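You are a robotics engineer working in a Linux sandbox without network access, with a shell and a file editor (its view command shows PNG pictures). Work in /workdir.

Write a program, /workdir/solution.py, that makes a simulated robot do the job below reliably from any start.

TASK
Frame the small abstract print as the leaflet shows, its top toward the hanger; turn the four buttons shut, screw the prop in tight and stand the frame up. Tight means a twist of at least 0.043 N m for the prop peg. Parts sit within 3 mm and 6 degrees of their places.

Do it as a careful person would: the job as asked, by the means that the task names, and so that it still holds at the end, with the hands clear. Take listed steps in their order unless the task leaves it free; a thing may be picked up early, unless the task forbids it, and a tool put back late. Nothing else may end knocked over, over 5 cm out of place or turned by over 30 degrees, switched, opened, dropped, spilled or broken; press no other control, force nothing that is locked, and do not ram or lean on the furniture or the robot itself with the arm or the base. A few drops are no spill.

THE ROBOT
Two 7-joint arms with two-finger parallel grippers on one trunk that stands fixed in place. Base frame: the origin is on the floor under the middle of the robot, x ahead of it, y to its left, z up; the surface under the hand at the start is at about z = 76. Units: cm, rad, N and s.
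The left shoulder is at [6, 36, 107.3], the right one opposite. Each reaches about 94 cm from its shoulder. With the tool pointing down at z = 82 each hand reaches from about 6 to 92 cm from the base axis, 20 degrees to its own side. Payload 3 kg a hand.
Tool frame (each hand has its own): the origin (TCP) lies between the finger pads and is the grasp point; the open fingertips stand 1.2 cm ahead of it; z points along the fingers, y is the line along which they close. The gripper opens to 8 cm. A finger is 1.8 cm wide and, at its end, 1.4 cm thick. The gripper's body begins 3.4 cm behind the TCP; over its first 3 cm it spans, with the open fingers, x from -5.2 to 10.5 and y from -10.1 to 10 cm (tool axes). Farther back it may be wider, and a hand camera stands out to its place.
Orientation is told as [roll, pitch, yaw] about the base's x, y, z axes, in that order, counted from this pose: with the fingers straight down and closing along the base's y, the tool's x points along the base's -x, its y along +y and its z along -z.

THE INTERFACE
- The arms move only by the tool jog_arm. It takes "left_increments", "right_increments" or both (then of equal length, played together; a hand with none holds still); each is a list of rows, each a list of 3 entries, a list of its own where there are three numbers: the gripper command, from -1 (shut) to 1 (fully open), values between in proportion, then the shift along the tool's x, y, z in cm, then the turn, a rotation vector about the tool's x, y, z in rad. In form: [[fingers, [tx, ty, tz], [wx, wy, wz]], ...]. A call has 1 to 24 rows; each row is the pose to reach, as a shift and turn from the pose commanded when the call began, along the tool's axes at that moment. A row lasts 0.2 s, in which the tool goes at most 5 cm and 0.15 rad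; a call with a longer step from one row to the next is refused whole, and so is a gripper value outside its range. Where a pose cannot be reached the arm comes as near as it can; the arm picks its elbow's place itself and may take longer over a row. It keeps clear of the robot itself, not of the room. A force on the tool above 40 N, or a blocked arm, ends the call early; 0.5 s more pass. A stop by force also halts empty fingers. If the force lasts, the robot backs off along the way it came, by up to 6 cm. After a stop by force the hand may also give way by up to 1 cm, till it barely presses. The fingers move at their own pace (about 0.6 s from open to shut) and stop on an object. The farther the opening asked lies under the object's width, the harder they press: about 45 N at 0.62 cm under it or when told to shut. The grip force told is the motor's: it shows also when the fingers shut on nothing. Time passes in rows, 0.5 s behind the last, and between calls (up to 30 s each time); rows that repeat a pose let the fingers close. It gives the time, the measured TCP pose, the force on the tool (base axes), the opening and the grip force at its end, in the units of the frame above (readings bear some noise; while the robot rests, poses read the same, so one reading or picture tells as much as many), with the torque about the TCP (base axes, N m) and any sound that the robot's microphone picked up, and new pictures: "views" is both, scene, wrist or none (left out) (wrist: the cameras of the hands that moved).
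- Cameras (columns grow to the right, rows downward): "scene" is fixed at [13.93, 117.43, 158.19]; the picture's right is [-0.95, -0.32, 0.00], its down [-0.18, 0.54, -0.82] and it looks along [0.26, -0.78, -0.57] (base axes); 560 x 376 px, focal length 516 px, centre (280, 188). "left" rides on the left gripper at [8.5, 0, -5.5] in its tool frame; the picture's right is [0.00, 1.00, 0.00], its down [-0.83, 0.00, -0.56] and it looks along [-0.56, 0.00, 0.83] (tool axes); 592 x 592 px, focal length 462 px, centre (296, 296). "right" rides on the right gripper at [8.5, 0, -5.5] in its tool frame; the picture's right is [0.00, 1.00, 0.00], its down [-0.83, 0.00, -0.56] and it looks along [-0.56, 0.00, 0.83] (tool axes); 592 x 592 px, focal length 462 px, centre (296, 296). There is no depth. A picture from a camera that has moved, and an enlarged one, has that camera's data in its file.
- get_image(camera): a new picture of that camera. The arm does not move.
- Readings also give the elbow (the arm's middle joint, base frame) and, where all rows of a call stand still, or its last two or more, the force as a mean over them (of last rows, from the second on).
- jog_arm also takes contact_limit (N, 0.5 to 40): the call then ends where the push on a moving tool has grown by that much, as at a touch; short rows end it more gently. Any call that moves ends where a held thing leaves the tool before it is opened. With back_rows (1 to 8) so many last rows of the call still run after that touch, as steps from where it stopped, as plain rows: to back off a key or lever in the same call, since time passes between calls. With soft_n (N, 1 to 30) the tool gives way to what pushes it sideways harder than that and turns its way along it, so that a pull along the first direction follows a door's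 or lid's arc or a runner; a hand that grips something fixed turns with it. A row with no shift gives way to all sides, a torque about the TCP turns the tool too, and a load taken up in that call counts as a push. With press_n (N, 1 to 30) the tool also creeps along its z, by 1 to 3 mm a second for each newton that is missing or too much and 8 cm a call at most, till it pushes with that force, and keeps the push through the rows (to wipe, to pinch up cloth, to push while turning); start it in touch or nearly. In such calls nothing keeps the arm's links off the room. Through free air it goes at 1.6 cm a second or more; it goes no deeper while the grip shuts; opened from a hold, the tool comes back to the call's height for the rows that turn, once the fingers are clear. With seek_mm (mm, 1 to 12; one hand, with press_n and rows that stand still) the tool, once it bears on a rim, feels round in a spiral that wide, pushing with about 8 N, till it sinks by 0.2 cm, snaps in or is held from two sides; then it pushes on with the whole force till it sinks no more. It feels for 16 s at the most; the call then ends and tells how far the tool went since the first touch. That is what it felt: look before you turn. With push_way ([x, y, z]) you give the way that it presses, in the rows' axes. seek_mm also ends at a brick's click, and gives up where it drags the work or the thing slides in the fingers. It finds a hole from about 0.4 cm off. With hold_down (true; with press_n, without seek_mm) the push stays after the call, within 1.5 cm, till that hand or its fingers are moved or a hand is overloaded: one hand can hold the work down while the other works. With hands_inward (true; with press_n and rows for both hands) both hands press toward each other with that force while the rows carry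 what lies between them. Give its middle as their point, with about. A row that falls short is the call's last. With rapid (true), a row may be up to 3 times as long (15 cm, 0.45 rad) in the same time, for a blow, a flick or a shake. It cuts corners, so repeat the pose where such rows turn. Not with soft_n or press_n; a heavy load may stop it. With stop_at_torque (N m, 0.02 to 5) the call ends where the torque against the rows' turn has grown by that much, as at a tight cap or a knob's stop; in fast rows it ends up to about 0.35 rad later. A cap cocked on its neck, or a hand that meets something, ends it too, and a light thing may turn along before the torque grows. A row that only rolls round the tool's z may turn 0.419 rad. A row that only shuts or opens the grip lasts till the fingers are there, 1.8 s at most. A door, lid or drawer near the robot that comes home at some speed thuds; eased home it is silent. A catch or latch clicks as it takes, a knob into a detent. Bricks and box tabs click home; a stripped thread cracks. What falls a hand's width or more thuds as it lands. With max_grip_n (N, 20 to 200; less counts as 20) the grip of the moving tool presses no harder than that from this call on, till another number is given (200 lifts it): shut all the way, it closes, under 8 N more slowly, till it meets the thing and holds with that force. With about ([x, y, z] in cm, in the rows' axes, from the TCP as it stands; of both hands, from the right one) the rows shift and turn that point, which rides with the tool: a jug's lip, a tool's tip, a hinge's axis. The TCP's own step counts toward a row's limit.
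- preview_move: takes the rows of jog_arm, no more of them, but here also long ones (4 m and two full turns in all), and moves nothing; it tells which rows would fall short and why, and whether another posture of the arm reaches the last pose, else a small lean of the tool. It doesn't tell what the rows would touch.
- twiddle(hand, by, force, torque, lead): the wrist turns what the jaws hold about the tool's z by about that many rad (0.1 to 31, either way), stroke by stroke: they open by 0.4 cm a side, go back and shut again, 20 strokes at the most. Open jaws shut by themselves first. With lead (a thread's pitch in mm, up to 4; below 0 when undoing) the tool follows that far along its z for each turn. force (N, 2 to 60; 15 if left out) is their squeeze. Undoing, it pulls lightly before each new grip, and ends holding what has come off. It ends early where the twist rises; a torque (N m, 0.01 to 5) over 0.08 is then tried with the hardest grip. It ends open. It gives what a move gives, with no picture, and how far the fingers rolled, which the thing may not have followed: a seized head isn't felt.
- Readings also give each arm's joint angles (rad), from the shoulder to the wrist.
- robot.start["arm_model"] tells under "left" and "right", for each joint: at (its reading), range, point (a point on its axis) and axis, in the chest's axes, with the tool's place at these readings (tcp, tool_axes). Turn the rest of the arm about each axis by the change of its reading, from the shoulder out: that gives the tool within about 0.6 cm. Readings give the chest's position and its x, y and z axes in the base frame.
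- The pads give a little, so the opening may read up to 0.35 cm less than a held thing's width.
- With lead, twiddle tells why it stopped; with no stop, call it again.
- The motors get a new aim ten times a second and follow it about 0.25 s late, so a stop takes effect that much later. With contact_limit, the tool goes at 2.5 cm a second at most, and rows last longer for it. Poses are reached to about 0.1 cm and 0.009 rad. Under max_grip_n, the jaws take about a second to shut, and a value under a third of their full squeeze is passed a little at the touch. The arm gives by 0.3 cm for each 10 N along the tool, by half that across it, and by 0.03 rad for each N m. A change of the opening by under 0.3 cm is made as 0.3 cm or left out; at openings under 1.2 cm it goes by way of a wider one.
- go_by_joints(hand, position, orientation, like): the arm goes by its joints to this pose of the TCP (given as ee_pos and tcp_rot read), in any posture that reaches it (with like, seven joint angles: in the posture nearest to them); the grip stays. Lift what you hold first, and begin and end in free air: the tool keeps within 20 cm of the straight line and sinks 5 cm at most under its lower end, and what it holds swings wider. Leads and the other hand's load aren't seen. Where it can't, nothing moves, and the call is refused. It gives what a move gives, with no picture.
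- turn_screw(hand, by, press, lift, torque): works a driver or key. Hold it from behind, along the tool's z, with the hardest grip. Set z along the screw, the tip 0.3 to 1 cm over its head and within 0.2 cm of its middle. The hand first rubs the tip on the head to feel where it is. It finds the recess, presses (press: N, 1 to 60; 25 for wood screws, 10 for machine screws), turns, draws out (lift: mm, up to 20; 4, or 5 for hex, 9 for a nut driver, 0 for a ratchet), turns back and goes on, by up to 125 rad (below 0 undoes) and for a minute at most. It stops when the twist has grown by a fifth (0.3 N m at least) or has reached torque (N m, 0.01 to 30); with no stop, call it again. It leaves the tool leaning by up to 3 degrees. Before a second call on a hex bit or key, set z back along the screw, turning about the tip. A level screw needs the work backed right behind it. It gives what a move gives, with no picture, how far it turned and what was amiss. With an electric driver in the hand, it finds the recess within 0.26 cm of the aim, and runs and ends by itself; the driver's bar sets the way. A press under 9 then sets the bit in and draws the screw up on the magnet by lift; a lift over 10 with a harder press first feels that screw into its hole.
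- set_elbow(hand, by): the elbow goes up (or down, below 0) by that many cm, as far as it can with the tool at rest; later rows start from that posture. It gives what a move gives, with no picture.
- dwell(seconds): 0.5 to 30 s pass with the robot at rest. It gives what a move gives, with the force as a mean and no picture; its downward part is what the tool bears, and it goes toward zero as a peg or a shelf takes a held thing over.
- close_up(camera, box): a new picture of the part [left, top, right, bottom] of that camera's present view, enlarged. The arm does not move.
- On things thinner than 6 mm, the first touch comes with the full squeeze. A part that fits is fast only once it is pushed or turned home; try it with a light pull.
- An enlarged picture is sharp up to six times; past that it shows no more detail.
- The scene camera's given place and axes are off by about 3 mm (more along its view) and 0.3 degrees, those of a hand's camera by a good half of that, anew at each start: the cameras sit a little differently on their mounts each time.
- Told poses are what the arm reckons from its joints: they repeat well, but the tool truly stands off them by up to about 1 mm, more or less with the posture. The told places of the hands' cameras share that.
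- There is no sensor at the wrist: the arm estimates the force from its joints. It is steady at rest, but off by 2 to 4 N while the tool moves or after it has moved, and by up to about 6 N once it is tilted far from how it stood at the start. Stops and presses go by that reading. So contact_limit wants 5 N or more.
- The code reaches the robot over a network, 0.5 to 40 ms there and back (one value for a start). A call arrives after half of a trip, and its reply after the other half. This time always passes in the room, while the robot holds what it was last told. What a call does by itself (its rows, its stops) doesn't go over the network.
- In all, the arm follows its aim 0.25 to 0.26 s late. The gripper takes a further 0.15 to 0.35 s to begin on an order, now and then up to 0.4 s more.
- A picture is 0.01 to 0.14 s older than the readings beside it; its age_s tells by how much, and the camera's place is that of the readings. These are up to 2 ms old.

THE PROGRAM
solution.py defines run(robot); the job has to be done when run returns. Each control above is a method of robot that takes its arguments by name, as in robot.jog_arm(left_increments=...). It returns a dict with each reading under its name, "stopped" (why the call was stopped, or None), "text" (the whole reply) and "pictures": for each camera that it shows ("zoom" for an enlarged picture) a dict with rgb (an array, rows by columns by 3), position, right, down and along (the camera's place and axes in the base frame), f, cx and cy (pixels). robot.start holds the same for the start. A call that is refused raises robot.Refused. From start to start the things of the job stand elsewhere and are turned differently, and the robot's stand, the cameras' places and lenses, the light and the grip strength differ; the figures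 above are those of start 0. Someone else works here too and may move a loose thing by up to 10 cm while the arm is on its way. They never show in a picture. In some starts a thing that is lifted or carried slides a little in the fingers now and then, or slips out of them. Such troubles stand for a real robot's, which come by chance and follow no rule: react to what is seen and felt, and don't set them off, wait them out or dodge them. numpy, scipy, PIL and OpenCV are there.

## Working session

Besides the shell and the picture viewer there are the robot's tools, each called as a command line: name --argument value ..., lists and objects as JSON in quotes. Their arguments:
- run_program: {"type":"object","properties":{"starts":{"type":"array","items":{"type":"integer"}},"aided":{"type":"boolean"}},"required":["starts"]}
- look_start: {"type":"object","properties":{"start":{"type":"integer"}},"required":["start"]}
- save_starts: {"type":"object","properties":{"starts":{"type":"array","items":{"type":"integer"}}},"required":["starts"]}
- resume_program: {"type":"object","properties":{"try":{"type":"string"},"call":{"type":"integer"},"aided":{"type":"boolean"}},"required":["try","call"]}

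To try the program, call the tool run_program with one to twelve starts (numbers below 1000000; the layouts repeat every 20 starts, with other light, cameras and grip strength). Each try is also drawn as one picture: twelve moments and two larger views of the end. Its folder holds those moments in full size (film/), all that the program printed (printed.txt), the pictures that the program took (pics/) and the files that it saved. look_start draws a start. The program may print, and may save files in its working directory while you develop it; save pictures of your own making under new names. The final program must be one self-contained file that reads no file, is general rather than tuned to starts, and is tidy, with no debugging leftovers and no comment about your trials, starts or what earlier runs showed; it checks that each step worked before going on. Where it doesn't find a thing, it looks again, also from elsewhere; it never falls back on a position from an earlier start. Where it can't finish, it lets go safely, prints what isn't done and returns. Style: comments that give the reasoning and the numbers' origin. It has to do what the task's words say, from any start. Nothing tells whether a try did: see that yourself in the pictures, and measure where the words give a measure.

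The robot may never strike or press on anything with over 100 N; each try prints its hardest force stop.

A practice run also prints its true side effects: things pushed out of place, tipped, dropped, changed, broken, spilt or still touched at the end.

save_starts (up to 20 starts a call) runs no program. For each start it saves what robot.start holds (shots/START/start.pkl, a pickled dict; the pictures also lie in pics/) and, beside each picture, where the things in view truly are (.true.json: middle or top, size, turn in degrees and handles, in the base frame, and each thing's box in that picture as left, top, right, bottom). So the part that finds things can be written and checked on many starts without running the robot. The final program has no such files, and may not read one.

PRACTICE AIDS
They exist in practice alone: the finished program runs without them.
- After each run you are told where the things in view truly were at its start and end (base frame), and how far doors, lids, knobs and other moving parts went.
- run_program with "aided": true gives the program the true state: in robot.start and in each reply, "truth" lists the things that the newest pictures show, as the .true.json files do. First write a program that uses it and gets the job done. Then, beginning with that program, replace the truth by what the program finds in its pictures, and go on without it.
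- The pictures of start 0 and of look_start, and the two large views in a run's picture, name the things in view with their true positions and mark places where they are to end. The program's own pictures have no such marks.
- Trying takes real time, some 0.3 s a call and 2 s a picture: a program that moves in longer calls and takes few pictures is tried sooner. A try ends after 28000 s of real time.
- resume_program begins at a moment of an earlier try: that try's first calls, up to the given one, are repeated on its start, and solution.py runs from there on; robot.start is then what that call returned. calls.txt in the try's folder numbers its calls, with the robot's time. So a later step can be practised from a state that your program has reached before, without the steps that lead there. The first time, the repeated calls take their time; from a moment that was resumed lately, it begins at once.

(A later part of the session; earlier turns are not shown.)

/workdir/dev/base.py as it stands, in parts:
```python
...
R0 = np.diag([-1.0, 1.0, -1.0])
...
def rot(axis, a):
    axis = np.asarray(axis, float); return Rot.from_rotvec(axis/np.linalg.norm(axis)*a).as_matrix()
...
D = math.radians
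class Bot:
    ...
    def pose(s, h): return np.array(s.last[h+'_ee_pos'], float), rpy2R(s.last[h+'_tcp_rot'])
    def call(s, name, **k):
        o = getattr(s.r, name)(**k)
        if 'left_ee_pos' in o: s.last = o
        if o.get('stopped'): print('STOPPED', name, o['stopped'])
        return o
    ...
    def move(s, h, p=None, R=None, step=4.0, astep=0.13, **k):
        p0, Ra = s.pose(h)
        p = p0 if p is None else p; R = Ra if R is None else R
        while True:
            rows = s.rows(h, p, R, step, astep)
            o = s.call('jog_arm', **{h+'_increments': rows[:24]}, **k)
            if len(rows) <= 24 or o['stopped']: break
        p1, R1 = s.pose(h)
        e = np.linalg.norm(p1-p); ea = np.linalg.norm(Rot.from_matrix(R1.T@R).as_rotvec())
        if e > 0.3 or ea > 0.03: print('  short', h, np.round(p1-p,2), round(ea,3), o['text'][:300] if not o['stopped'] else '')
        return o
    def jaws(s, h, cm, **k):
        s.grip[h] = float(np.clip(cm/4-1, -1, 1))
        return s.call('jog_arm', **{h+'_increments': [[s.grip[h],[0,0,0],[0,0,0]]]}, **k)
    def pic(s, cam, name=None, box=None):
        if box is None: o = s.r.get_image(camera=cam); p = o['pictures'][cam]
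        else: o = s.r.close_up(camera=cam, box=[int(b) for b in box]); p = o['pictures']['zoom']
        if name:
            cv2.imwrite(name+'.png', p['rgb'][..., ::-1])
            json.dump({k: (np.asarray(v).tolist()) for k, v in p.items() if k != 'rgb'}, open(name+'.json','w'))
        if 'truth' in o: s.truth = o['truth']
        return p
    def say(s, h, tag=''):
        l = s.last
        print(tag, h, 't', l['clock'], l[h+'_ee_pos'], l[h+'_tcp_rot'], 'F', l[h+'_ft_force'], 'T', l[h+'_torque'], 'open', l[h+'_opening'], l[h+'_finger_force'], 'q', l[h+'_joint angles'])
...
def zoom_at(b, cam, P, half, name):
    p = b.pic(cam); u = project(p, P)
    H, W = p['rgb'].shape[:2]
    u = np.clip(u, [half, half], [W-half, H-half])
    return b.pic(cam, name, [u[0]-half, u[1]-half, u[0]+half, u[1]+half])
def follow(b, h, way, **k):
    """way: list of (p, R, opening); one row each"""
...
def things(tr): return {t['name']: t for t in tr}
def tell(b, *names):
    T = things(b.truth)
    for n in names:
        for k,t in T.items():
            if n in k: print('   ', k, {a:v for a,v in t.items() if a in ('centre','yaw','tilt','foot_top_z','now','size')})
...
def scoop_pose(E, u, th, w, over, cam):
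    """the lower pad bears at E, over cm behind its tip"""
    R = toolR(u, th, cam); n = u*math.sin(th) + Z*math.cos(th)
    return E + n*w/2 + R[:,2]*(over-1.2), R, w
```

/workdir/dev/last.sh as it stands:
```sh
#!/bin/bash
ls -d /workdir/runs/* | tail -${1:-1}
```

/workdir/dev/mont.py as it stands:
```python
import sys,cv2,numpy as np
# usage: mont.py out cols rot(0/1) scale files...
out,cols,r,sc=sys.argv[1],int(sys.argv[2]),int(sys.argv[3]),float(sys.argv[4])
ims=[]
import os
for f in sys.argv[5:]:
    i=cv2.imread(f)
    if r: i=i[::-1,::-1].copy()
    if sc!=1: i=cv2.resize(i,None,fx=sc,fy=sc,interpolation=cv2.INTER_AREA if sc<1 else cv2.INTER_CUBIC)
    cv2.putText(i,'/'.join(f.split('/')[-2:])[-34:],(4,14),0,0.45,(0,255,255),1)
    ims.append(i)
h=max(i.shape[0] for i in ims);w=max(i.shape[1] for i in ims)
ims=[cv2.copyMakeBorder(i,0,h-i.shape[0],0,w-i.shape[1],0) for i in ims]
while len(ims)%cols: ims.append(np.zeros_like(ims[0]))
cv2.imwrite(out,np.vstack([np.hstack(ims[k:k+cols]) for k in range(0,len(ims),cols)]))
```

```bash
cd /workdir; R=$(dev/last.sh); cat $R/printed.txt | cut -c1-125
```

```text
 left t 10.4 [59.64, 39.87, 81.62] [-0.838, 0.003, 1.663] F [-2.8, 1.3, -0.1] T [-0.12, -0.45, -0.06] open 8.0 0.0 q [0.899, 
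small pane 0 [59.64, 39.89, 81.62] ([66.0, 40.4, 78.7], -85.0, 0, [78.6, 78.9])
small pane 1 [59.59, 39.84, 82.0] ([66.1, 40.4, 78.8], -85.0, 0, [78.6, 79.0])
small pane 2 [59.63, 39.73, 82.26] ([66.2, 40.4, 78.9], -85.0, 1, [78.6, 79.2])
small pane 3 [59.65, 39.93, 82.52] ([66.4, 40.5, 78.9], -85.0, 2, [78.5, 79.4])
small pane 4 [59.67, 39.81, 82.87] ([66.5, 40.4, 79.0], -85.0, 2, [78.5, 79.6])
small pane 5 [59.63, 39.82, 83.09] ([66.6, 40.5, 78.7], -85.0, 0, [78.6, 78.9])
small pane 6 [59.61, 39.88, 83.42] ([66.6, 40.5, 78.7], -85.0, 0, [78.6, 78.9])
small pane 7 [59.63, 39.85, 83.74] ([66.6, 40.5, 78.7], -85.0, 0, [78.6, 78.9])
free left t 29.2 [62.48, 40.13, 80.38] [0.0, -0.003, 0.002] F [-0.4, 0.7, -1.9] T [-0.22, 0.01, -0.03] open 0.0 27.6 q [2.328
  short left [0.04 0.07 0.76] 0.007 clock: 30.8
left_ee_pos: [62.55, 40.16, 80.26]
left_tcp_rot: [0.002, -0.005, 0.004]
left_ft_force: [-5.0, 1.8, 15.0]
left_torque: [-0.3, 0.05, 0.0]
left_opening: 0.0
left_finger_force: 27.3
left_joint angles: [2.332, -0.675, -2.429, 2.1, -0.757, 0.635, 0.435]
left_elbow: [26.89, 50.07, 128.09]
right
press left t 30.8 [62.55, 40.16, 80.26] [0.002, -0.005, 0.004] F [-5.0, 1.8, 15.0] T [-0.3, 0.05, 0.0] open 0.0 27.3 q [2.332
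drag left t 31.9 [62.54, 40.15, 80.26] [0.002, -0.01, 0.003] F [2.1, 2.3, 14.9] T [-0.28, 0.0, -0.01] open 0.0 27.5 q [2.33, 
drag left t 33.0 [62.27, 40.13, 80.23] [0.001, -0.014, 0.003] F [5.6, 1.1, 13.2] T [-0.21, 0.14, 0.01] open 0.0 27.8 q [2.325
drag left t 34.1 [61.86, 40.12, 80.22] [0.001, -0.014, 0.003] F [2.7, 1.3, 14.5] T [-0.24, 0.06, -0.03] open 0.0 27.7 q [2.31
dwell left t 36.6 [61.82, 40.12, 80.22] [0.002, -0.012, 0.004] F [2.0, 1.4, 14.0] T [-0.23, 0.07, -0.02] open 0.0 27.7 q [2.3
  short left [-0.19 -0.01 -0.75] 0.011 clock: 37.9
left_ee_pos: [61.63, 40.11, 80.97]
left_tcp_rot: [0.004, 0.009, -0.005]
left_ft_force: [-0.4, 1.2, -2.2]
left_torque: [-0.29, 0.0, -0.05]
left_opening: 0.0
left_finger_force: 28.2
left_joint angles: [2.3, -0.648, -2.4, 2.129, -0.745, 0.653, 0.421]
left_elbow: [26.11, 50.11, 128.81]
right
up left t 37.9 [61.63, 40.11, 80.97] [0.004, 0.009, -0.005] F [-0.4, 1.2, -2.2] T [-0.29, 0.0, -0.05] open 0.0 28.2 q [2.3, -
([65.8, 40.4, 78.7], -85.0, 0, [78.6, 78.9])
 left t 50.0 [61.02, 23.89, 81.67] [-0.839, 0.002, 1.658] F [-2.0, 2.6, 0.9] T [-0.27, -0.3, -0.22] open 7.96 0.1 q [1.506, 1
window mount 0 [61.04, 24.03, 81.69] ([67.4, 24.5, 78.7], -85.0, 0, [78.6, 78.9])
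window mount 1 [61.06, 23.88, 81.84] ([67.6, 24.4, 78.8], -85.0, 0, [78.6, 78.9])
window mount 2 [61.02, 23.98, 82.27] ([67.7, 24.5, 78.9], -85.0, 1, [78.5, 79.3])
window mount 3 [61.0, 23.93, 82.56] ([67.8, 24.5, 79.0], -85.0, 2, [78.5, 79.4])
window mount 4 [61.02, 23.95, 82.83] ([68.0, 24.5, 79.0], -85.0, 2, [78.5, 79.5])
window mount 5 [61.01, 23.94, 83.14] ([68.1, 24.5, 79.0], -85.0, 2, [78.5, 79.5])
window mount 6 [61.04, 23.91, 83.39] ([68.1, 24.5, 78.7], -85.0, 0, [78.6, 78.9])
window mount 7 [60.99, 23.98, 83.76] ([68.1, 24.5, 78.7], -85.0, 0, [78.6, 78.9])
free left t 69.1 [63.41, 29.55, 80.37] [0.007, -0.002, 0.0] F [-0.1, -0.6, 0.2] T [0.04, 0.01, -0.02] open 0.0 31.1 q [0.913,
  short left [0.08 0.09 0.58] 0.003 clock: 70.6
left_ee_pos: [63.52, 29.66, 80.08]
left_tcp_rot: [-0.002, 0.0, 0.002]
left_ft_force: [-3.6, -0.7, 10.1]
left_torque: [-0.06, 0.14, -0.12]
left_opening: 0.0
left_finger_force: 30.4
left_joint angles: [0.897, 0.747, -0.78, 2.042, 0.834, 0.703, -0.428]
left_elbow: [26.61, 19.51, 126.5]
righ
press left t 70.6 [63.52, 29.66, 80.08] [-0.002, 0.0, 0.002] F [-3.6, -0.7, 10.1] T [-0.06, 0.14, -0.12] open 0.0 30.4 q [0.8
drag left t 71.7 [63.45, 29.68, 80.06] [-0.007, -0.005, 0.005] F [3.7, -1.5, 9.6] T [0.04, 0.04, -0.07] open 0.0 30.1 q [0.89
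drag left t 72.8 [63.13, 29.7, 80.05] [-0.005, -0.005, 0.007] F [3.2, -1.8, 10.8] T [0.13, -0.04, 0.01] open 0.0 30.8 q [0.89
drag left t 73.9 [62.84, 29.74, 80.05] [-0.005, -0.005, 0.007] F [4.5, -0.6, 9.7] T [0.11, 0.09, 0.06] open 0.0 30.3 q [0.904
dwell left t 76.5 [62.73, 29.71, 80.06] [-0.005, -0.003, 0.005] F [2.4, -1.1, 10.1] T [0.11, 0.1, 0.05] open 0.0 30.7 q [0.90
  short left [-0.18 -0.05 -0.56] 0.006 clock: 77.6
left_ee_pos: [62.55, 29.66, 81.0]
left_tcp_rot: [0.003, 0.004, -0.004]
left_ft_force: [-1.0, -1.0, -2.1]
left_torque: [0.03, -0.03, -0.05]
left_opening: 0.0
left_finger_force: 29.9
left_joint angles: [0.927, 0.707, -0.799, 2.084, 0.808, 0.698, -0.419]
left_elbow: [25.7, 19.69, 127.6]
rig
up left t 77.6 [62.55, 29.66, 81.0] [0.003, 0.004, -0.004] F [-1.0, -1.0, -2.1] T [0.03, -0.03, -0.05] open 0.0 29.9 q [0.927
([67.3, 24.6, 78.7], -85.0, 0, [78.6, 78.9])
 right t 89.0 [59.97, -13.87, 81.63] [-0.838, 0.004, 1.62] F [0.7, 2.5, 0.0] T [-0.44, 0.11, 0.03] open 8.0 0.1 q [0.19, 0.49
small abstract print 0 [60.08, -13.76, 81.7] ([66.5, -13.5, 78.7], -87.0, 0, [78.6, 78.9])
small abstract print 1 [60.05, -13.93, 81.93] ([66.5, -13.5, 78.8], -86.0, 0, [78.6, 79.0])
small abstract print 2 [59.93, -13.77, 82.24] ([66.7, -13.5, 78.8], -87.0, 1, [78.6, 79.1])
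small abstract print 3 [60.02, -13.89, 82.53] ([66.9, -13.5, 78.9], -86.0, 1, [78.5, 79.3])
small abstract print 4 [60.0, -13.78, 82.88] ([67.0, -13.4, 79.0], -87.0, 2, [78.5, 79.5])
small abstract print 5 [60.02, -13.89, 83.08] ([67.1, -13.5, 79.0], -86.0, 3, [78.5, 79.6])
small abstract print 6 [59.99, -13.8, 83.43] ([67.2, -13.5, 78.7], -87.0, 0, [78.6, 78.9])
small abstract print 7 [60.07, -13.83, 83.8] ([67.2, -13.5, 78.7], -87.0, 0, [78.6, 78.9])
free right t 107.9 [62.93, -13.69, 80.3] [-0.002, 0.002, -0.009] F [0.9, 0.0, 0.0] T [0.18, 0.21, 0.06] open 0.0 28.4 q [0.23
  short right [0.02 0.   0.62] 0.002 clock: 109.4
left_ee_pos: [62.54, 29.63, 99.03]
left_tcp_rot: [0.0, 0.0, 0.003]
left_ft_force: [0.2, -1.3, -1.3]
left_torque: [0.02, 0.08, -0.06]
left_opening: 8.0
left_finger_force: 0.0
left_joint angles: [1.237, 0.391, -1.196, 2.073, 0.445, 0.969, -0.192]
left_elbow: [18.11, 24.49, 135.39]
right_e
press right t 109.4 [62.92, -13.68, 80.12] [0.0, -0.002, 0.0] F [-2.0, 0.4, 10.6] T [-0.04, 0.17, 0.14] open 0.0 27.8 q [0.23
drag right t 110.5 [62.91, -13.68, 80.12] [0.0, -0.007, 0.0] F [3.7, 0.8, 9.0] T [-0.03, 0.14, 0.16] open 0.0 28.0 q [0.237, 
drag right t 111.6 [62.69, -13.7, 80.12] [0.002, -0.009, 0.0] F [6.2, 2.2, 9.0] T [-0.08, 0.21, 0.08] open 0.0 28.3 q [0.237,
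drag right t 112.7 [62.26, -13.68, 80.14] [0.0, -0.009, 0.0] F [5.6, 0.5, 8.1] T [0.08, 0.28, 0.08] open 0.0 28.1 q [0.239, 0
dwell right t 115.2 [62.2, -13.66, 80.13] [0.0, -0.007, 0.0] F [3.9, 0.6, 8.8] T [0.09, 0.29, 0.07] open 0.0 27.9 q [0.241, 0
  short right [-0.21 -0.09 -0.67] 0.01 clock: 116.4
left_ee_pos: [62.57, 29.62, 99.01]
left_tcp_rot: [0.0, 0.0, 0.003]
left_ft_force: [0.1, -1.4, -1.3]
left_torque: [0.03, 0.09, -0.05]
left_opening: 8.0
left_finger_force: 0.2
left_joint angles: [1.237, 0.391, -1.196, 2.073, 0.445, 0.969, -0.19]
left_elbow: [18.11, 24.49, 135.39]
right_ee
up right t 116.4 [61.99, -13.75, 80.96] [-0.005, 0.009, 0.0] F [-1.0, 0.2, -3.8] T [0.05, -0.02, -0.09] open 0.0 28.3 q [0.23
([66.4, -13.5, 78.7], -87.0, 0, [78.6, 78.9])
free right t 124.2 [60.06, -1.48, 77.54] [0.0, 0.0, 0.002] F [-1.1, -0.2, -0.4] T [0.06, -0.08, 0.18] open 0.0 30.0 q [0.41, 
  short right [0.05 0.02 0.55] 0.0 clock: 125.7
left_ee_pos: [62.54, 29.62, 99.03]
left_tcp_rot: [0.0, 0.0, 0.003]
left_ft_force: [0.2, -2.0, -0.6]
left_torque: [0.2, -0.02, 0.03]
left_opening: 8.0
left_finger_force: 0.1
left_joint angles: [1.237, 0.389, -1.196, 2.073, 0.445, 0.969, -0.19]
left_elbow: [18.11, 24.49, 135.39]
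right_ee_
press right t 125.7 [60.05, -1.48, 77.25] [0.0, 0.0, 0.0] F [0.6, -2.8, 11.8] T [0.09, 0.51, 0.18] open 0.0 30.2 q [0.412, 0.
drag right t 126.8 [60.05, -1.48, 77.25] [0.001, -0.005, 0.0] F [6.2, -2.0, 10.0] T [0.07, 0.44, 0.23] open 0.0 30.0 q [0.414
drag right t 128.0 [59.88, -1.49, 77.25] [0.002, -0.009, 0.0] F [11.2, -0.6, 7.4] T [0.1, 0.41, 0.16] open 0.0 30.1 q [0.415,
drag right t 129.1 [59.6, -1.5, 77.26] [0.002, -0.009, 0.0] F [11.4, 1.3, 7.6] T [-0.02, 0.35, 0.08] open 0.0 30.3 q [0.417, 
drag right t 130.2 [59.34, -1.48, 77.25] [0.002, -0.009, 0.0] F [11.7, 1.4, 6.8] T [-0.1, 0.34, 0.15] open 0.0 30.4 q [0.419,
  short right [-0.54  0.   -0.66] 0.008 clock: 131.5
left_ee_pos: [62.56, 29.64, 99.01]
left_tcp_rot: [0.0, 0.0, 0.003]
left_ft_force: [0.0, -1.8, -0.4]
left_torque: [0.18, -0.06, 0.01]
left_opening: 8.0
left_finger_force: 0.2
left_joint angles: [1.237, 0.389, -1.196, 2.073, 0.445, 0.967, -0.19]
left_elbow: [18.11, 24.49, 135.39]
right_ee
up right t 131.5 [58.8, -1.48, 78.09] [0.003, 0.007, 0.002] F [-0.7, 1.6, -1.0] T [-0.13, 0.13, 0.04] open 0.0 30.6 q [0.41, 
```

```bash
cd /workdir; sed -i "s/, o\['text'\]\[:300\] if not o\['stopped'\] else ''//" dev/base.py; cat > dev/e4.py <<'EOF'
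def run(robot):
    b = Bot(robot); b.truth = robot.start['truth']
    def short(n):
        t = things(b.truth).get(n); return (t['centre'], t['yaw'], t['tilt'], t['foot_top_z']) if t else None
    h,name='right','small abstract print'
    b.move('right',[54,-14,100],R0)
    for deg,lift,n in ((42,0.8,3),(42,2.0,1),(32,0.8,3),(32,2.5,8),(24,2.5,8)):
        t = things(b.truth)[name]; c = np.array(t['centre']); c[2] = 78.6
        u = rot(Z, D(t['yaw']))@Y
        E = c - u*8.9
        cam = -Y
        th0=D(deg); ov=1.2
        p,R,w = scoop_pose(E-u*1.6,u,th0,8,ov,cam)
        b.move(h,p+Z*8,R); b.move(h,p+Z*1.5,R); b.move(h,p,R,step=0.5)
        p,R,w = scoop_pose(E,u,th0,8,ov,cam)
        b.move(h,p,R,step=0.3)
        b.pic(h); print(deg,lift,n,'in',b.last[h+'_ee_pos'],short(name))
        follow(b,h,[(p+Z*lift*(i+1)/n,R,8) for i in range(n)])
        b.pic(h); print('   up',b.last[h+'_ee_pos'],short(name))
        for k in range(2):
            b.call('dwell',seconds=3); b.pic(h); print('   dwell',b.last[h+'_ee_pos'],short(name))
        b.move(h,p,R,step=0.5); b.move(h,p-u*1.6,R,step=0.5); b.move(h,p-u*1.6+Z*10,R); b.move(h,None,R0)
        b.pic(h); c1=np.array(things(b.truth)[name]['centre'])
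        back=c1[0]-66.4
        if back>0.3:
            b.jaws(h,0); q=c1-u*1.5; q[2]=80.1
            b.move(h,q+Z*2,R0); b.move(h,q-Z*.25,R0,step=0.5); b.move(h,q-Z*.25-u*(back+0.1),R0,step=0.3); b.move(h,q+Z*10-u*back,R0); b.jaws(h,8); b.pic(h)
EOF
cat dev/base.py dev/e4.py > solution.py
```

```text
(no output)
```

run_program --starts '[9]' --aided true

```text
start 9: the program ran to its end; ended at 141 s after 102 calls; force stops 0; side effects: none; picture: runs/007_start9/film.png
truly, at the start (base frame, cm): small photo frame middle [74.2, 5.7, 77.1], turned 87.0 degrees; small pane middle [66.0, 40.4, 78.7], turned -85.0 degrees; window mount middle [67.4, 24.5, 78.7], turned -85.0 degrees; small abstract print middle [66.4, -13.5, 78.7], turned -87.0 degrees; small backing board middle [67.4, -29.4, 79.2], turned 93.0 degrees; prop peg middle [79.6, -20.9, 80.7], turned -87.0 degrees; print board middle [69.4, -21.3, 77.6], turned -87.0 degrees; upper left turn button middle [69.3, -1.3, 78.6], turned to 0.0 degrees (shut 0.0, open 180.0); pane board middle [66.7, 32.4, 77.3], turned -85.0 degrees; upper right turn button middle [68.0, 13.2, 78.6], turned to 0.0 degrees (shut 0.0, open 180.0); right table drawer middle [74.7, -38.3, 67.1], slid to 0.0 (shut 0.0, open 34.0); checked cloth middle [89.8, -33.2, 76.6], its own corners [[96.4, -37.8, 76.5], [98.1, -40.6, 76.3], [98.6, -40.0, 76.1], [90.2, -32.1, 76.9]], 26% lying open; lower left turn button middle [79.8, -1.8, 78.6], turned to 0.0 degrees (shut 0.0, open 180.0); spray bottle trigger middle [82.4, 48.6, 98.5], turned to -0.0 degrees (shut 0.0, open 20.0)
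truly, at the end (base frame, cm): small photo frame middle [74.2, 5.7, 77.1], turned 87.0 degrees; small pane middle [66.0, 40.4, 78.7], turned -85.0 degrees; window mount middle [67.4, 24.5, 78.7], turned -85.0 degrees; small abstract print middle [66.3, -13.4, 78.7], turned -87.0 degrees; small backing board middle [67.4, -29.4, 79.2], turned 93.0 degrees; prop peg middle [79.6, -20.9, 80.7], turned -87.0 degrees; print board middle [69.4, -21.3, 77.6], turned -87.0 degrees; upper left turn button middle [69.3, -1.3, 78.6], turned to 0.0 degrees (shut 0.0, open 180.0); lower left turn button middle [79.8, -1.8, 78.6], turned to 0.0 degrees (shut 0.0, open 180.0); upper right turn button middle [68.0, 13.2, 78.6], turned to 0.0 degrees (shut 0.0, open 180.0); lower right turn button middle [78.5, 12.7, 78.6], turned to 0.0 degrees (shut 0.0, open 180.0); checked cloth middle [89.8, -33.2, 76.6], its own corners [[96.4, -37.8, 76.5], [98.1, -40.6, 76.3], [98.6, -40.0, 76.1], [90.2, -32.1, 76.9]], 26% lying open; sand abstract print middle [100.6, -18.3, 76.0], its own corners [[86.4, -6.9, 76.0], [85.2, -27.9, 76.0], [114.8, -29.7, 76.0], [116.1, -8.7, 76.0]], 100% lying open; kitten print middle [100.8, -18.2, 76.1], its own corners [[86.6, -6.9, 76.1], [85.5, -27.9, 76.1], [115.1, -29.4, 76.1], [116.2, -8.5, 76.1]], 100% lying open; rust abstract print middle [101.1, -18.1, 76.1], its own corners [[86.7, -6.9, 76.1], [85.7, -27.9, 76.1], [115.4, -29.2, 76.1], [116.4, -8.3, 76.1]], 100% lying open; pane board middle [66.7, 32.4, 77.3], turned -85.0 degrees
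truly, parts that move: upper left turn button turns from 0 (shut) to 180 (open) degrees: 0 at the start, 0 to 0 on the way, 0 at the end; upper right turn button turns from 0 (shut) to 180 (open) degrees: 0 at the start, 0 to 0 on the way, 0 at the end; right table drawer slides from 0 (shut) to 340 (open) mm: 0 at the start, 0 to 0 on the way, 0 at the end; lower left turn button turns from 0 (shut) to 180 (open) degrees: 0 at the start, 0 to 0 on the way, 0 at the end; spray bottle trigger turns from 0 (shut) to 20 (open) degrees: -0 at the start, -0 to -0 on the way, -0 at the end; lower right turn button turns from 0 (shut) to 180 (open) degrees: 0 at the start, 0 to 0 on the way, 0 at the end; left table drawer slides from 0 (shut) to 340 (open) mm: 0 at the start, 0 to 0 on the way, 0 at the end
42 0.8 3 in [60.2, -13.8, 81.61] ([66.4, -13.5, 78.7], -87.0, 0, [78.6, 78.9])
   up [60.19, -13.87, 82.38] ([66.6, -13.5, 79.0], -86.0, 2, [78.5, 79.5])
   dwell [60.19, -13.88, 82.37] ([66.6, -13.5, 79.0], -86.0, 2, [78.5, 79.5])
   dwell [60.19, -13.88, 82.37] ([66.6, -13.5, 79.0], -87.0, 2, [78.5, 79.5])
42 2.0 1 in [60.52, -13.81, 81.56] ([66.7, -13.5, 78.7], -87.0, 0, [78.6, 78.9])
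   up [60.4, -13.86, 83.62] ([66.9, -13.5, 79.5], -87.0, 7, [78.3, 80.7])
   dwell [60.4, -13.86, 83.62] ([66.9, -13.5, 79.5], -87.0, 6, [78.3, 80.6])
   dwell [60.4, -13.86, 83.62] ([66.9, -13.5, 79.5], -87.0, 6, [78.3, 80.6])
  short right [0.33 0.06 0.28] 0.009
  short right [-0.31 -0.08 -0.69] 0.004
32 0.8 3 in [59.6, -13.81, 82.01] ([66.4, -13.5, 78.8], -87.0, 0, [78.6, 78.9])
   up [59.64, -13.95, 82.77] ([66.5, -13.5, 79.1], -87.0, 3, [78.5, 79.6])
   dwell [59.63, -13.94, 82.79] ([66.5, -13.5, 79.1], -87.0, 3, [78.5, 79.6])
   dwell [59.63, -13.94, 82.79] ([66.5, -13.5, 79.1], -87.0, 3, [78.5, 79.6])
32 2.5 8 in [59.87, -13.9, 81.95] ([66.6, -13.5, 78.7], -87.0, 0, [78.6, 78.9])
   up [59.78, -13.85, 84.51] ([66.8, -13.4, 79.7], -87.0, 9, [78.3, 81.2])
   dwell [59.79, -13.85, 84.51] ([66.8, -13.4, 79.7], -87.0, 8, [78.3, 81.2])
   dwell [59.79, -13.85, 84.51] ([66.8, -13.4, 79.7], -87.0, 8, [78.3, 81.2])
  short right [ 0.31 -0.    0.27] 0.01
  short right [-0.22 -0.07 -0.58] 0.012
24 2.5 8 in [59.32, -13.87, 82.24] ([66.5, -13.5, 78.7], -87.0, 0, [78.6, 78.9])
   up [59.14, -13.86, 84.74] ([66.7, -13.4, 79.8], -87.0, 8, [78.3, 81.2])
   dwell [59.15, -13.86, 84.74] ([66.7, -13.4, 79.8], -87.0, 8, [78.3, 81.2])
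   dwell [59.15, -13.86, 84.74] ([66.7, -13.4, 79.8], -87.0, 8, [78.3, 81.2])
  short right [0.06 0.01 0.31] 0.005
  short right [0.27 0.02 0.28] 0.008
  short right [-0.27  0.02 -0.51] 0.012
```

```bash
cd /workdir; cat > dev/e5.py <<'EOF'
def pinch(b,h,name,th0,th1,ov,xoff=0,tag=''):
    cam=-X
    def short():
        t = things(b.truth).get(name); return (t['centre'], t['yaw'], t['tilt'], t['foot_top_z']) if t else None
    def snap(n):
        b.say(h,n); b.pic(h,tag+n); print('    ',short())
    t = things(b.truth)[name]; c = np.array(t['centre']); c[2] = 78.6
    u = rot(Z, D(t['yaw']))@X
    E = c - u*6.35 + np.cross(Z,u)*xoff
    wd=lambda d: ov*math.tan(d)+0.3/math.cos(d)
    w0=wd(th0)+1.2
    p,R,w = scoop_pose(E-u*0.7,u,th0,w0,ov,cam)
    b.grip[h]=w0/4-1
    b.move(h,p+Z*8,R); b.move(h,p+Z*2,R); b.move(h,p,R,step=0.5)
    p,R,w = scoop_pose(E,u,th0,w0,ov,cam)
    b.move(h,p,R,step=0.3)
    snap('a')
    follow(b,h,[scoop_pose(E,u,th0,w0-1.0*s,ov,cam) for s in (0.33,0.66,1)])
    b.jaws(h,0,max_grip_n=20)
    snap('b')
    piv = E+u*11.35
    def at(s):
        al=th1*s; th=th0+(th1-th0)*s
        p,R,w=scoop_pose(piv+11.35*(-u*math.cos(al)+Z*math.sin(al)),u,th,wd(th-al),ov,cam)
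        return p,R,0
    follow(b,h,[at(s) for s in np.linspace(0,0.3,7)[1:]]); snap('c')
    follow(b,h,[at(s) for s in np.linspace(0.3,0.65,7)[1:]]); snap('d')
    follow(b,h,[at(s) for s in np.linspace(0.65,1,7)[1:]]); snap('e')
    b.jaws(h,0,max_grip_n=200)
    p,R=b.pose(h); b.move(h,p+Z*5,R,step=1); snap('f')
    p,R=b.pose(h); t=things(b.truth)[name]; print('in tool', np.round(R.T@(np.array(t['centre'])-p),2))
def run(robot):
    b = Bot(robot); b.truth = robot.start['truth']
    b.move('right',[50,-35,105],R0)
    b.move('left',[46,0,100],R0)
    pinch(b,'left','small abstract print',D(68),D(42),1.1)
    zoom_at(b,'scene',[46,-5,85],60,'sc')
    b.call('dwell',seconds=10); b.pic('left'); tell(b,'print','frame')
EOF
cat dev/base.py dev/e5.py > solution.py
```

```text
(no output)
```

run_program --starts '[0]' --aided true

```text
start 0: the program ran to its end; ended at 33 s after 23 calls; force stops 0; side effects: none; picture: runs/008_start0/film.png
truly, at the start (base frame, cm): small photo frame middle [51.3, 15.6, 77.1], turned 83.0 degrees; small pane middle [48.0, 50.0, 78.7], turned -90.0 degrees; window mount middle [48.0, 34.0, 78.7], turned -90.0 degrees; small abstract print middle [45.9, -6.7, 78.7], turned -89.0 degrees; small backing board middle [46.1, -22.7, 79.2], turned 91.0 degrees; prop peg middle [58.8, -14.5, 80.7], turned -89.0 degrees; spray bottle trigger middle [62.4, 58.6, 98.5], turned to -0.0 degrees (shut 0.0, open 20.0); spray bottle middle [63.0, 55.0, 89.5], turned -80.0 degrees; lower right turn button middle [56.1, 22.3, 78.6], turned to 0.0 degrees (shut 0.0, open 180.0); checked cloth middle [69.9, -23.2, 76.6], its own corners [[76.4, -27.8, 76.5], [78.1, -30.6, 76.3], [78.7, -30.0, 76.1], [70.2, -22.1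, 77.0]], 26% lying open; dry-wipe marker middle [67.6, 44.6, 76.9], turned -108.0 degrees; sand abstract print middle [80.7, -8.3, 76.0], its own corners [[66.5, 3.1, 76.0], [65.2, -17.9, 76.0], [94.9, -19.6, 76.0], [96.1, 1.3, 76.0]], 100% lying open; kitten print middle [80.9, -8.1, 76.1], its own corners [[66.6, 3.1, 76.1], [65.5, -17.9, 76.1], [95.1, -19.4, 76.1], [96.2, 1.6, 76.1]], 100% lying open; rust abstract print middle [81.1, -8.0, 76.1], its own corners [[66.7, 3.1, 76.1], [65.7, -17.9, 76.1], [95.4, -19.2, 76.1], [96.4, 1.8, 76.1]], 100% lying open; pane board middle [48.0, 42.0, 77.3], turned -90.0 degrees; marker cap middle [72.5, 43.0, 76.9], turned -108.0 degrees
truly, at the end (base frame, cm): small photo frame middle [51.3, 15.8, 77.1], turned 83.0 degrees; small pane middle [48.0, 50.0, 78.7], turned -90.0 degrees; window mount middle [48.0, 34.0, 78.7], turned -90.0 degrees; small abstract print middle [46.0, -8.7, 78.7], turned -89.0 degrees; small backing board middle [46.1, -22.7, 79.2], turned 91.0 degrees; prop peg middle [58.8, -14.5, 80.7], turned -89.0 degrees; upper left turn button middle [45.9, 9.2, 78.6], turned to 0.0 degrees (shut 0.0, open 180.0); print board middle [48.5, -14.7, 77.6], turned -89.0 degrees; lower left turn button middle [56.3, 7.9, 78.6], turned to 0.0 degrees (shut 0.0, open 180.0); upper right turn button middle [45.7, 23.7, 78.6], turned to 0.0 degrees (shut 0.0, open 180.0); lower right turn button middle [56.1, 22.4, 78.6], turned to 0.0 degrees (shut 0.0, open 180.0); checked cloth middle [69.9, -23.2, 76.6], its own corners [[76.4, -27.8, 76.5], [78.1, -30.6, 76.3], [78.7, -30.0, 76.1], [70.2, -22.1, 77.0]], 26% lying open; right table drawer middle [54.7, -28.3, 67.1], slid to 0.0 (shut 0.0, open 34.0);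 sand abstract print middle [80.7, -8.3, 76.0], its own corners [[66.5, 3.1, 76.0], [65.2, -17.9, 76.0], [94.9, -19.6, 76.0], [96.1, 1.3, 76.0]], 100% lying open; kitten print middle [80.9, -8.1, 76.1], its own corners [[66.6, 3.1, 76.1], [65.5, -17.9, 76.1], [95.1, -19.4, 76.1], [96.2, 1.6, 76.1]], 100% lying open; rust abstract print middle [81.1, -8.0, 76.1], its own corners [[66.7, 3.1, 76.1], [65.7, -17.9, 76.1], [95.4, -19.2, 76.1], [96.4, 1.8, 76.1]], 100% lying open
truly, parts that move: spray bottle trigger turns from 0 (shut) to 20 (open) degrees: -0 at the start, -0 to -0 on the way, -0 at the end; lower right turn button turns from 0 (shut) to 180 (open) degrees: 0 at the start, 0 to 0 on the way, 0 at the end; upper right turn button turns from 0 (shut) to 180 (open) degrees: 0 at the start, 0 to 0 on the way, 0 at the end; upper left turn button turns from 0 (shut) to 180 (open) degrees: 0 at the start, 0 to 0 on the way, 0 at the end; lower left turn button turns from 0 (shut) to 180 (open) degrees: 0 at the start, 0 to 0 on the way, 0 at the end; right table drawer slides from 0 (shut) to 340 (open) mm: 0 at the start, 0 to 0 on the way, 0 at the end; left table drawer slides from 0 (shut) to 340 (open) mm: 0 at the start, 0 to 0 on the way, 0 at the end
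a left t 9.7 [45.8, -2.43, 79.56] [-0.386, 0.0, 0.016] F [1.6, 0.8, -0.8] T [-0.16, 0.55, 0.18] open 4.7 0.1 q [0.271, 0.543, 0.494, 2.316, 0.508, 0.098, 0.188]
     ([45.9, -6.7, 78.7], -89.0, 0, [78.6, 78.9])
b left t 14.6 [45.94, -2.04, 80.0] [-0.386, 0.0, 0.026] F [1.3, 1.4, 12.2] T [-0.11, 0.37, 0.15] open 0.0 18.8 q [0.26, 0.527, 0.497, 2.325, 0.513, 0.105, 0.188]
     ([46.1, -8.8, 78.7], -90.0, 0, [78.6, 78.9])
c left t 16.4 [45.72, -1.29, 81.01] [-0.518, -0.003, 0.016] F [1.2, -1.0, -1.0] T [-0.02, 0.32, -0.09] open 0.0 18.7 q [-0.07, 0.607, 0.801, 2.381, 0.578, 0.005, 0.005]
     ([46.0, -8.7, 78.7], -89.0, 0, [78.6, 78.9])
d left t 18.2 [45.85, -1.97, 84.13] [-0.676, 0.0, 0.018] F [0.7, 0.9, -1.2] T [-0.24, 0.27, 0.06] open 0.0 18.9 q [-0.349, 0.716, 1.061, 2.416, 0.585, -0.044, -0.103]
     ([46.0, -8.7, 78.7], -89.0, 0, [78.6, 78.9])
e left t 20.0 [45.78, -3.21, 86.41] [-0.838, 0.002, 0.017] F [0.5, -0.7, -1.1] T [-0.13, 0.17, 0.08] open 0.0 18.3 q [-0.515, 0.897, 1.216, 2.435, 0.539, -0.11, -0.178]
     ([46.0, -8.7, 78.7], -89.0, 0, [78.6, 78.9])
f left t 22.3 [45.73, -3.24, 91.33] [-0.838, 0.004, 0.019] F [1.4, -1.1, -0.3] T [-0.15, 0.43, 0.04] open 0.0 18.7 q [-0.599, 0.761, 1.328, 2.461, 0.578, -0.021, -0.101]
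     ([46.0, -8.7, 78.7], -89.0, 0, [78.6, 78.9])
in tool [-0.22  5.73 12.51]
    small abstract print {'centre': [46.0, -8.7, 78.7], 'size': [12.7, 17.8, 0.3], 'yaw': -89.0, 'tilt': 0, 'foot_top_z': [78.6, 78.9]}
    print board {'centre': [48.5, -14.7, 77.6], 'size': [30.0, 24.0, 3.2], 'yaw': -89.0, 'tilt': 0, 'foot_top_z': [76.0, 79.2]}
    sand abstract print {'centre': [80.7, -8.3, 76.0]}
    kitten print {'centre': [80.9, -8.1, 76.1]}
    rust abstract print {'centre': [81.1, -8.0, 76.1]}
    small photo frame {'centre': [51.3, 15.8, 77.1], 'size': [16.0, 21.1, 2.3], 'yaw': 83.0, 'tilt': 0, 'foot_top_z': [76.0, 78.3]}
```

```bash
cd /workdir; R=$(dev/last.sh); head -8 $R/printed.txt | cut -c1-140;  python3 dev/mont.py pics/m.png 3 1 0.7 $R/a.png $R/b.png $R/c.png $R/d.png $R/e.png $R/f.png
```

```text
a left t 9.7 [45.8, -2.43, 79.56] [-0.386, 0.0, 0.016] F [1.6, 0.8, -0.8] T [-0.16, 0.55, 0.18] open 4.7 0.1 q [0.271, 0.543, 0.494, 2.316, 
     ([45.9, -6.7, 78.7], -89.0, 0, [78.6, 78.9])
b left t 14.6 [45.94, -2.04, 80.0] [-0.386, 0.0, 0.026] F [1.3, 1.4, 12.2] T [-0.11, 0.37, 0.15] open 0.0 18.8 q [0.26, 0.527, 0.497, 2.325,
     ([46.1, -8.8, 78.7], -90.0, 0, [78.6, 78.9])
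c left t 16.4 [45.72, -1.29, 81.01] [-0.518, -0.003, 0.016] F [1.2, -1.0, -1.0] T [-0.02, 0.32, -0.09] open 0.0 18.7 q [-0.07, 0.607, 0.801,
     ([46.0, -8.7, 78.7], -89.0, 0, [78.6, 78.9])
d left t 18.2 [45.85, -1.97, 84.13] [-0.676, 0.0, 0.018] F [0.7, 0.9, -1.2] T [-0.24, 0.27, 0.06] open 0.0 18.9 q [-0.349, 0.716, 1.061, 2.4
     ([46.0, -8.7, 78.7], -89.0, 0, [78.6, 78.9])
```

View /workdir/pics/m.png

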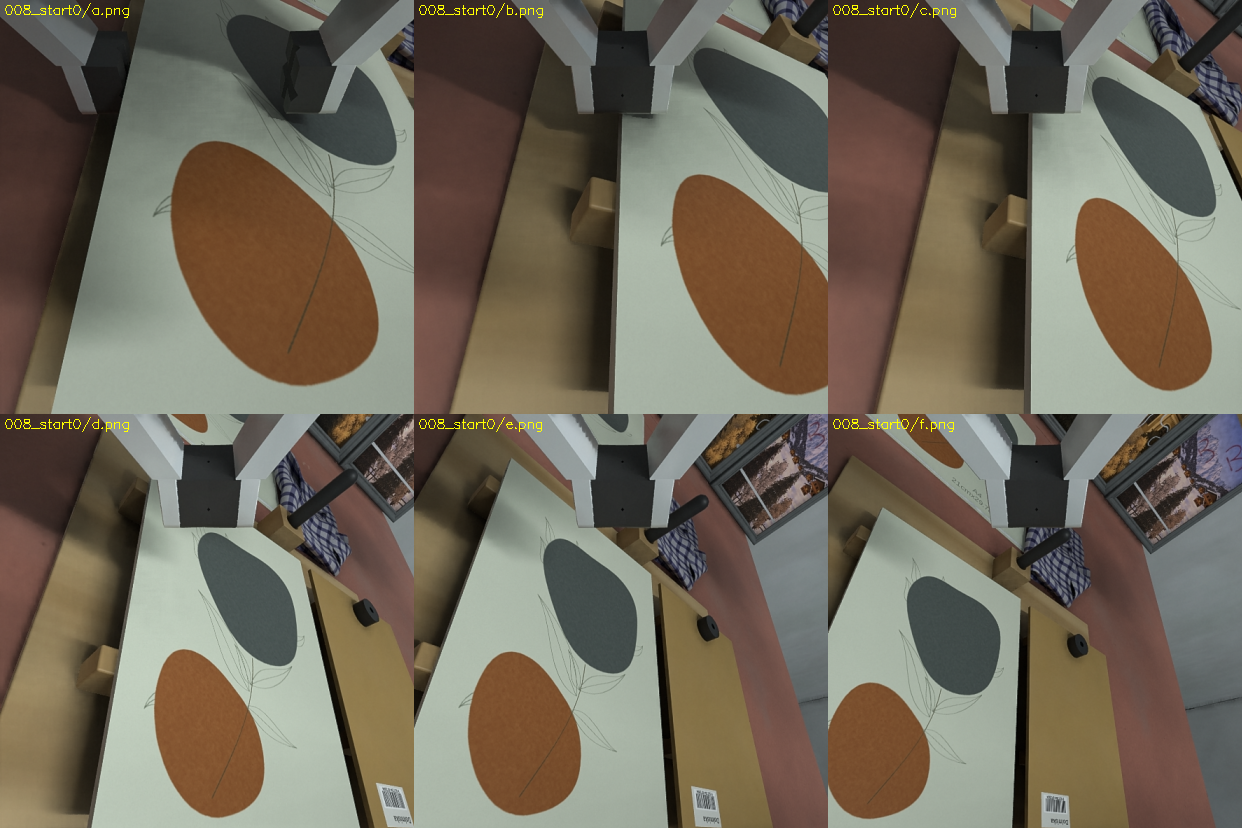

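```bash
cd /workdir; cat > dev/e4.py <<'EOF'
def run(robot):
    b = Bot(robot); b.truth = robot.start['truth']
    def short(n):
        t = things(b.truth).get(n); return (t['centre'], t['tilt'], t['foot_top_z']) if t else None
    h,name='right','small abstract print'
    b.move('right',[54,-14,100],R0)
    for deg in (35,45,55,65):
        t = things(b.truth)[name]; c = np.array(t['centre']); c[2] = 78.6
        u = rot(Z, D(t['yaw']))@Y
        E = c - u*8.9
        cam = -Y
        th0=D(deg); ov=1.2
        wp=ov*math.tan(th0)+0.3/math.cos(th0)
        w0=wp+0.9
        b.grip[h]=w0/4-1
        p,R,w = scoop_pose(E-u*1.6,u,th0,w0,ov,cam)
        b.move(h,p+Z*8,R); b.move(h,p+Z*1.5,R); b.move(h,p,R,step=0.5)
        p,R,w = scoop_pose(E,u,th0,w0,ov,cam)
        b.move(h,p,R,step=0.3)
        b.pic(h); print(deg,'wp',round(wp,2),'in',b.last[h+'_ee_pos'],short(name))
        for k in range(1,7):
            b.jaws(h,max(0,w0-0.35*k),max_grip_n=30); b.pic(h,f'{deg}_{k}'); l=b.last
            print('   cmd',round(w0-.35*k,2),'open',l[h+'_opening'],l[h+'_finger_force'],l[h+'_ee_pos'],l[h+'_ft_force'],short(name))
        b.jaws(h,w0)
        b.move(h,p-u*1.6,R,step=0.5); b.move(h,p-u*1.6+Z*10,R); b.move(h,None,R0)
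        b.pic(h); c1=np.array(things(b.truth)[name]['centre'])
        back=c1[0]-66.4
        if back>0.3:
            b.jaws(h,0); q=c1-u*1.5; q[2]=80.1
            b.move(h,q+Z*2,R0); b.move(h,q-Z*.25,R0,step=0.5); b.move(h,q-Z*.25-u*(back+0.1),R0,step=0.3); b.move(h,q+Z*10-u*back,R0); b.jaws(h,8); b.pic(h)
EOF
cat dev/base.py dev/e4.py > solution.py
```

```text
(no output)
```

run_program --starts '[9]' --aided true

```text
start 9: the program ran to its end; ended at 123 s after 117 calls; force stops 0; side effects: none; picture: runs/009_start9/film.png
truly, at the start (base frame, cm): small photo frame middle [74.2, 5.7, 77.1], turned 87.0 degrees; small pane middle [66.0, 40.4, 78.7], turned -85.0 degrees; window mount middle [67.4, 24.5, 78.7], turned -85.0 degrees; small abstract print middle [66.4, -13.5, 78.7], turned -87.0 degrees; small backing board middle [67.4, -29.4, 79.2], turned 93.0 degrees; prop peg middle [79.6, -20.9, 80.7], turned -87.0 degrees; print board middle [69.4, -21.3, 77.6], turned -87.0 degrees; upper left turn button middle [69.3, -1.3, 78.6], turned to 0.0 degrees (shut 0.0, open 180.0); pane board middle [66.7, 32.4, 77.3], turned -85.0 degrees; upper right turn button middle [68.0, 13.2, 78.6], turned to 0.0 degrees (shut 0.0, open 180.0); right table drawer middle [74.7, -38.3, 67.1], slid to 0.0 (shut 0.0, open 34.0); checked cloth middle [89.8, -33.2, 76.6], its own corners [[96.4, -37.8, 76.5], [98.1, -40.6, 76.3], [98.6, -40.0, 76.1], [90.2, -32.1, 76.9]], 26% lying open; lower left turn button middle [79.8, -1.8, 78.6], turned to 0.0 degrees (shut 0.0, open 180.0); spray bottle trigger middle [82.4, 48.6, 98.5], turned to -0.0 degrees (shut 0.0, open 20.0)
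truly, at the end (base frame, cm): small photo frame middle [74.2, 5.7, 77.1], turned 87.0 degrees; small pane middle [66.0, 40.4, 78.7], turned -85.0 degrees; window mount middle [67.4, 24.5, 78.7], turned -85.0 degrees; small abstract print middle [66.3, -13.3, 78.7], turned -86.0 degrees; small backing board middle [67.4, -29.4, 79.2], turned 93.0 degrees; prop peg middle [79.6, -20.9, 80.7], turned -87.0 degrees; print board middle [69.4, -21.3, 77.6], turned -87.0 degrees; upper left turn button middle [69.3, -1.3, 78.6], turned to 0.0 degrees (shut 0.0, open 180.0); lower left turn button middle [79.8, -1.8, 78.6], turned to 0.0 degrees (shut 0.0, open 180.0); upper right turn button middle [68.0, 13.2, 78.6], turned to 0.0 degrees (shut 0.0, open 180.0); lower right turn button middle [78.5, 12.7, 78.6], turned to 0.0 degrees (shut 0.0, open 180.0); checked cloth middle [89.8, -33.2, 76.6], its own corners [[96.4, -37.8, 76.5], [98.1, -40.6, 76.3], [98.6, -40.0, 76.1], [90.2, -32.1, 76.9]], 26% lying open; sand abstract print middle [100.6, -18.3, 76.0], its own corners [[86.4, -6.9, 76.0], [85.2, -27.9, 76.0], [114.8, -29.7, 76.0], [116.1, -8.7, 76.0]], 100% lying open; kitten print middle [100.8, -18.2, 76.1], its own corners [[86.6, -6.9, 76.1], [85.5, -27.9, 76.1], [115.1, -29.4, 76.1], [116.2, -8.5, 76.1]], 100% lying open; rust abstract print middle [101.1, -18.1, 76.1], its own corners [[86.7, -6.9, 76.1], [85.7, -27.9, 76.1], [115.4, -29.2, 76.1], [116.4, -8.3, 76.1]], 100% lying open; pane board middle [66.7, 32.4, 77.3], turned -85.0 degrees
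truly, parts that move: upper left turn button turns from 0 (shut) to 180 (open) degrees: 0 at the start, 0 to 0 on the way, 0 at the end; upper right turn button turns from 0 (shut) to 180 (open) degrees: 0 at the start, 0 to 0 on the way, 0 at the end; right table drawer slides from 0 (shut) to 340 (open) mm: 0 at the start, 0 to 0 on the way, 0 at the end; lower left turn button turns from 0 (shut) to 180 (open) degrees: 0 at the start, 0 to 0 on the way, 0 at the end; spray bottle trigger turns from 0 (shut) to 20 (open) degrees: -0 at the start, -0 to -0 on the way, -0 at the end; lower right turn button turns from 0 (shut) to 180 (open) degrees: 0 at the start, 0 to 0 on the way, 0 at the end; left table drawer slides from 0 (shut) to 340 (open) mm: 0 at the start, 0 to 0 on the way, 0 at the end
-13.5, 78.7], 0, [78.6, 78.9])
   cmd 2.17 open 2.15 0.3 [58.22, -14.07, 79.47] [1.2, 2.8, 0.0] ([66.4, -13.5, 78.8], 0, [78.6, 78.9])
   cmd 1.82 open 1.85 0.3 [58.22, -14.08, 79.47] [1.2, 2.8, 0.0] ([66.6, -13.5, 78.8], 0, [78.6, 79.0])
   cmd 1.47 open 1.45 0.1 [58.22, -14.07, 79.47] [1.1, 2.8, 0.0] ([66.8, -13.4, 78.8], 0, [78.6, 79.0])
STOPPED jog_arm stopped in row 1 (right hand): the held thing left the tool; the commanded pose is now the measured one
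   cmd 1.12 open 1.03 35.0 [58.24, -14.01, 79.78] [1.3, 1.2, 3.7] ([66.9, -13.4, 79.0], 2, [78.5, 79.4])
   cmd 0.77 open 1.07 21.1 [58.27, -13.97, 79.67] [0.9, 3.6, 2.7] ([67.0, -13.4, 78.9], 1, [78.5, 79.3])
   cmd 0.42 open 1.03 23.0 [58.3, -13.95, 79.72] [2.6, 3.5, 1.6] ([67.0, -13.4, 78.9], 2, [78.5, 79.4])
  short right [ 0.1  -0.04  0.3 ] 0.003
  short right [0.24 0.05 0.28] 0.008
  short right [-0.23 -0.04 -0.66] 0.008
55 wp 2.24 in [58.65, -13.92, 79.53] ([66.3, -13.4, 78.7], 0, [78.6, 78.9])
   cmd 2.79 open 2.77 0.0 [58.66, -13.92, 79.53] [-1.4, 4.3, -0.2] ([66.5, -13.4, 78.7], 0, [78.6, 78.9])
   cmd 2.44 open 2.48 0.1 [58.66, -13.92, 79.53] [-1.4, 4.3, -0.2] ([66.7, -13.3, 78.7], 0, [78.6, 78.9])
   cmd 2.09 open 2.07 0.2 [58.66, -13.92, 79.53] [-1.3, 4.2, -0.2] ([66.9, -13.3, 78.7], 0, [78.6, 78.9])
   cmd 1.74 open 1.77 0.1 [58.66, -13.92, 79.53] [-1.4, 4.2, -0.2] ([67.2, -13.3, 78.7], 0, [78.6, 78.9])
   cmd 1.39 open 1.44 2.6 [58.67, -13.92, 79.55] [-1.5, 4.2, 0.0] ([67.3, -13.3, 78.8], 0, [78.6, 79.0])
   cmd 1.04 open 1.33 11.7 [58.68, -13.95, 79.57] [-1.1, 3.5, -0.1] ([67.3, -13.3, 78.8], 0, [78.6, 79.0])
  short right [0.29 0.01 0.27] 0.011
  short right [-0.37  0.03 -0.55] 0.005
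65 wp 3.28 in [59.36, -13.81, 79.47] ([66.4, -13.3, 78.7], 0, [78.6, 78.9])
   cmd 3.83 open 3.82 0.0 [59.35, -13.81, 79.47] [1.8, 3.0, -0.9] ([66.6, -13.3, 78.7], 0, [78.6, 78.9])
   cmd 3.48 open 3.52 0.1 [59.35, -13.81, 79.47] [1.8, 3.1, -0.9] ([66.7, -13.3, 78.7], 0, [78.6, 78.9])
   cmd 3.13 open 3.12 0.1 [59.35, -13.81, 79.47] [1.7, 3.1, -0.9] ([66.9, -13.3, 78.7], 0, [78.6, 78.9])
   cmd 2.78 open 2.82 0.1 [59.35, -13.81, 79.47] [1.8, 3.0, -0.9] ([67.1, -13.3, 78.7], 0, [78.6, 78.9])
   cmd 2.43 open 2.49 3.1 [59.38, -13.8, 79.51] [0.6, 3.5, -0.2] ([67.3, -13.2, 78.8], 0, [78.6, 78.9])
   cmd 2.08 open 2.23 5.5 [59.38, -13.78, 79.52] [0.4, 1.5, 2.9] ([67.4, -13.2, 78.7], 0, [78.6, 78.9])
  short right [0.13 0.05 0.27] 0.008
  short right [0.23 0.   0.28] 0.01
  short right [-0.25 -0.1  -0.67] 0.016
```

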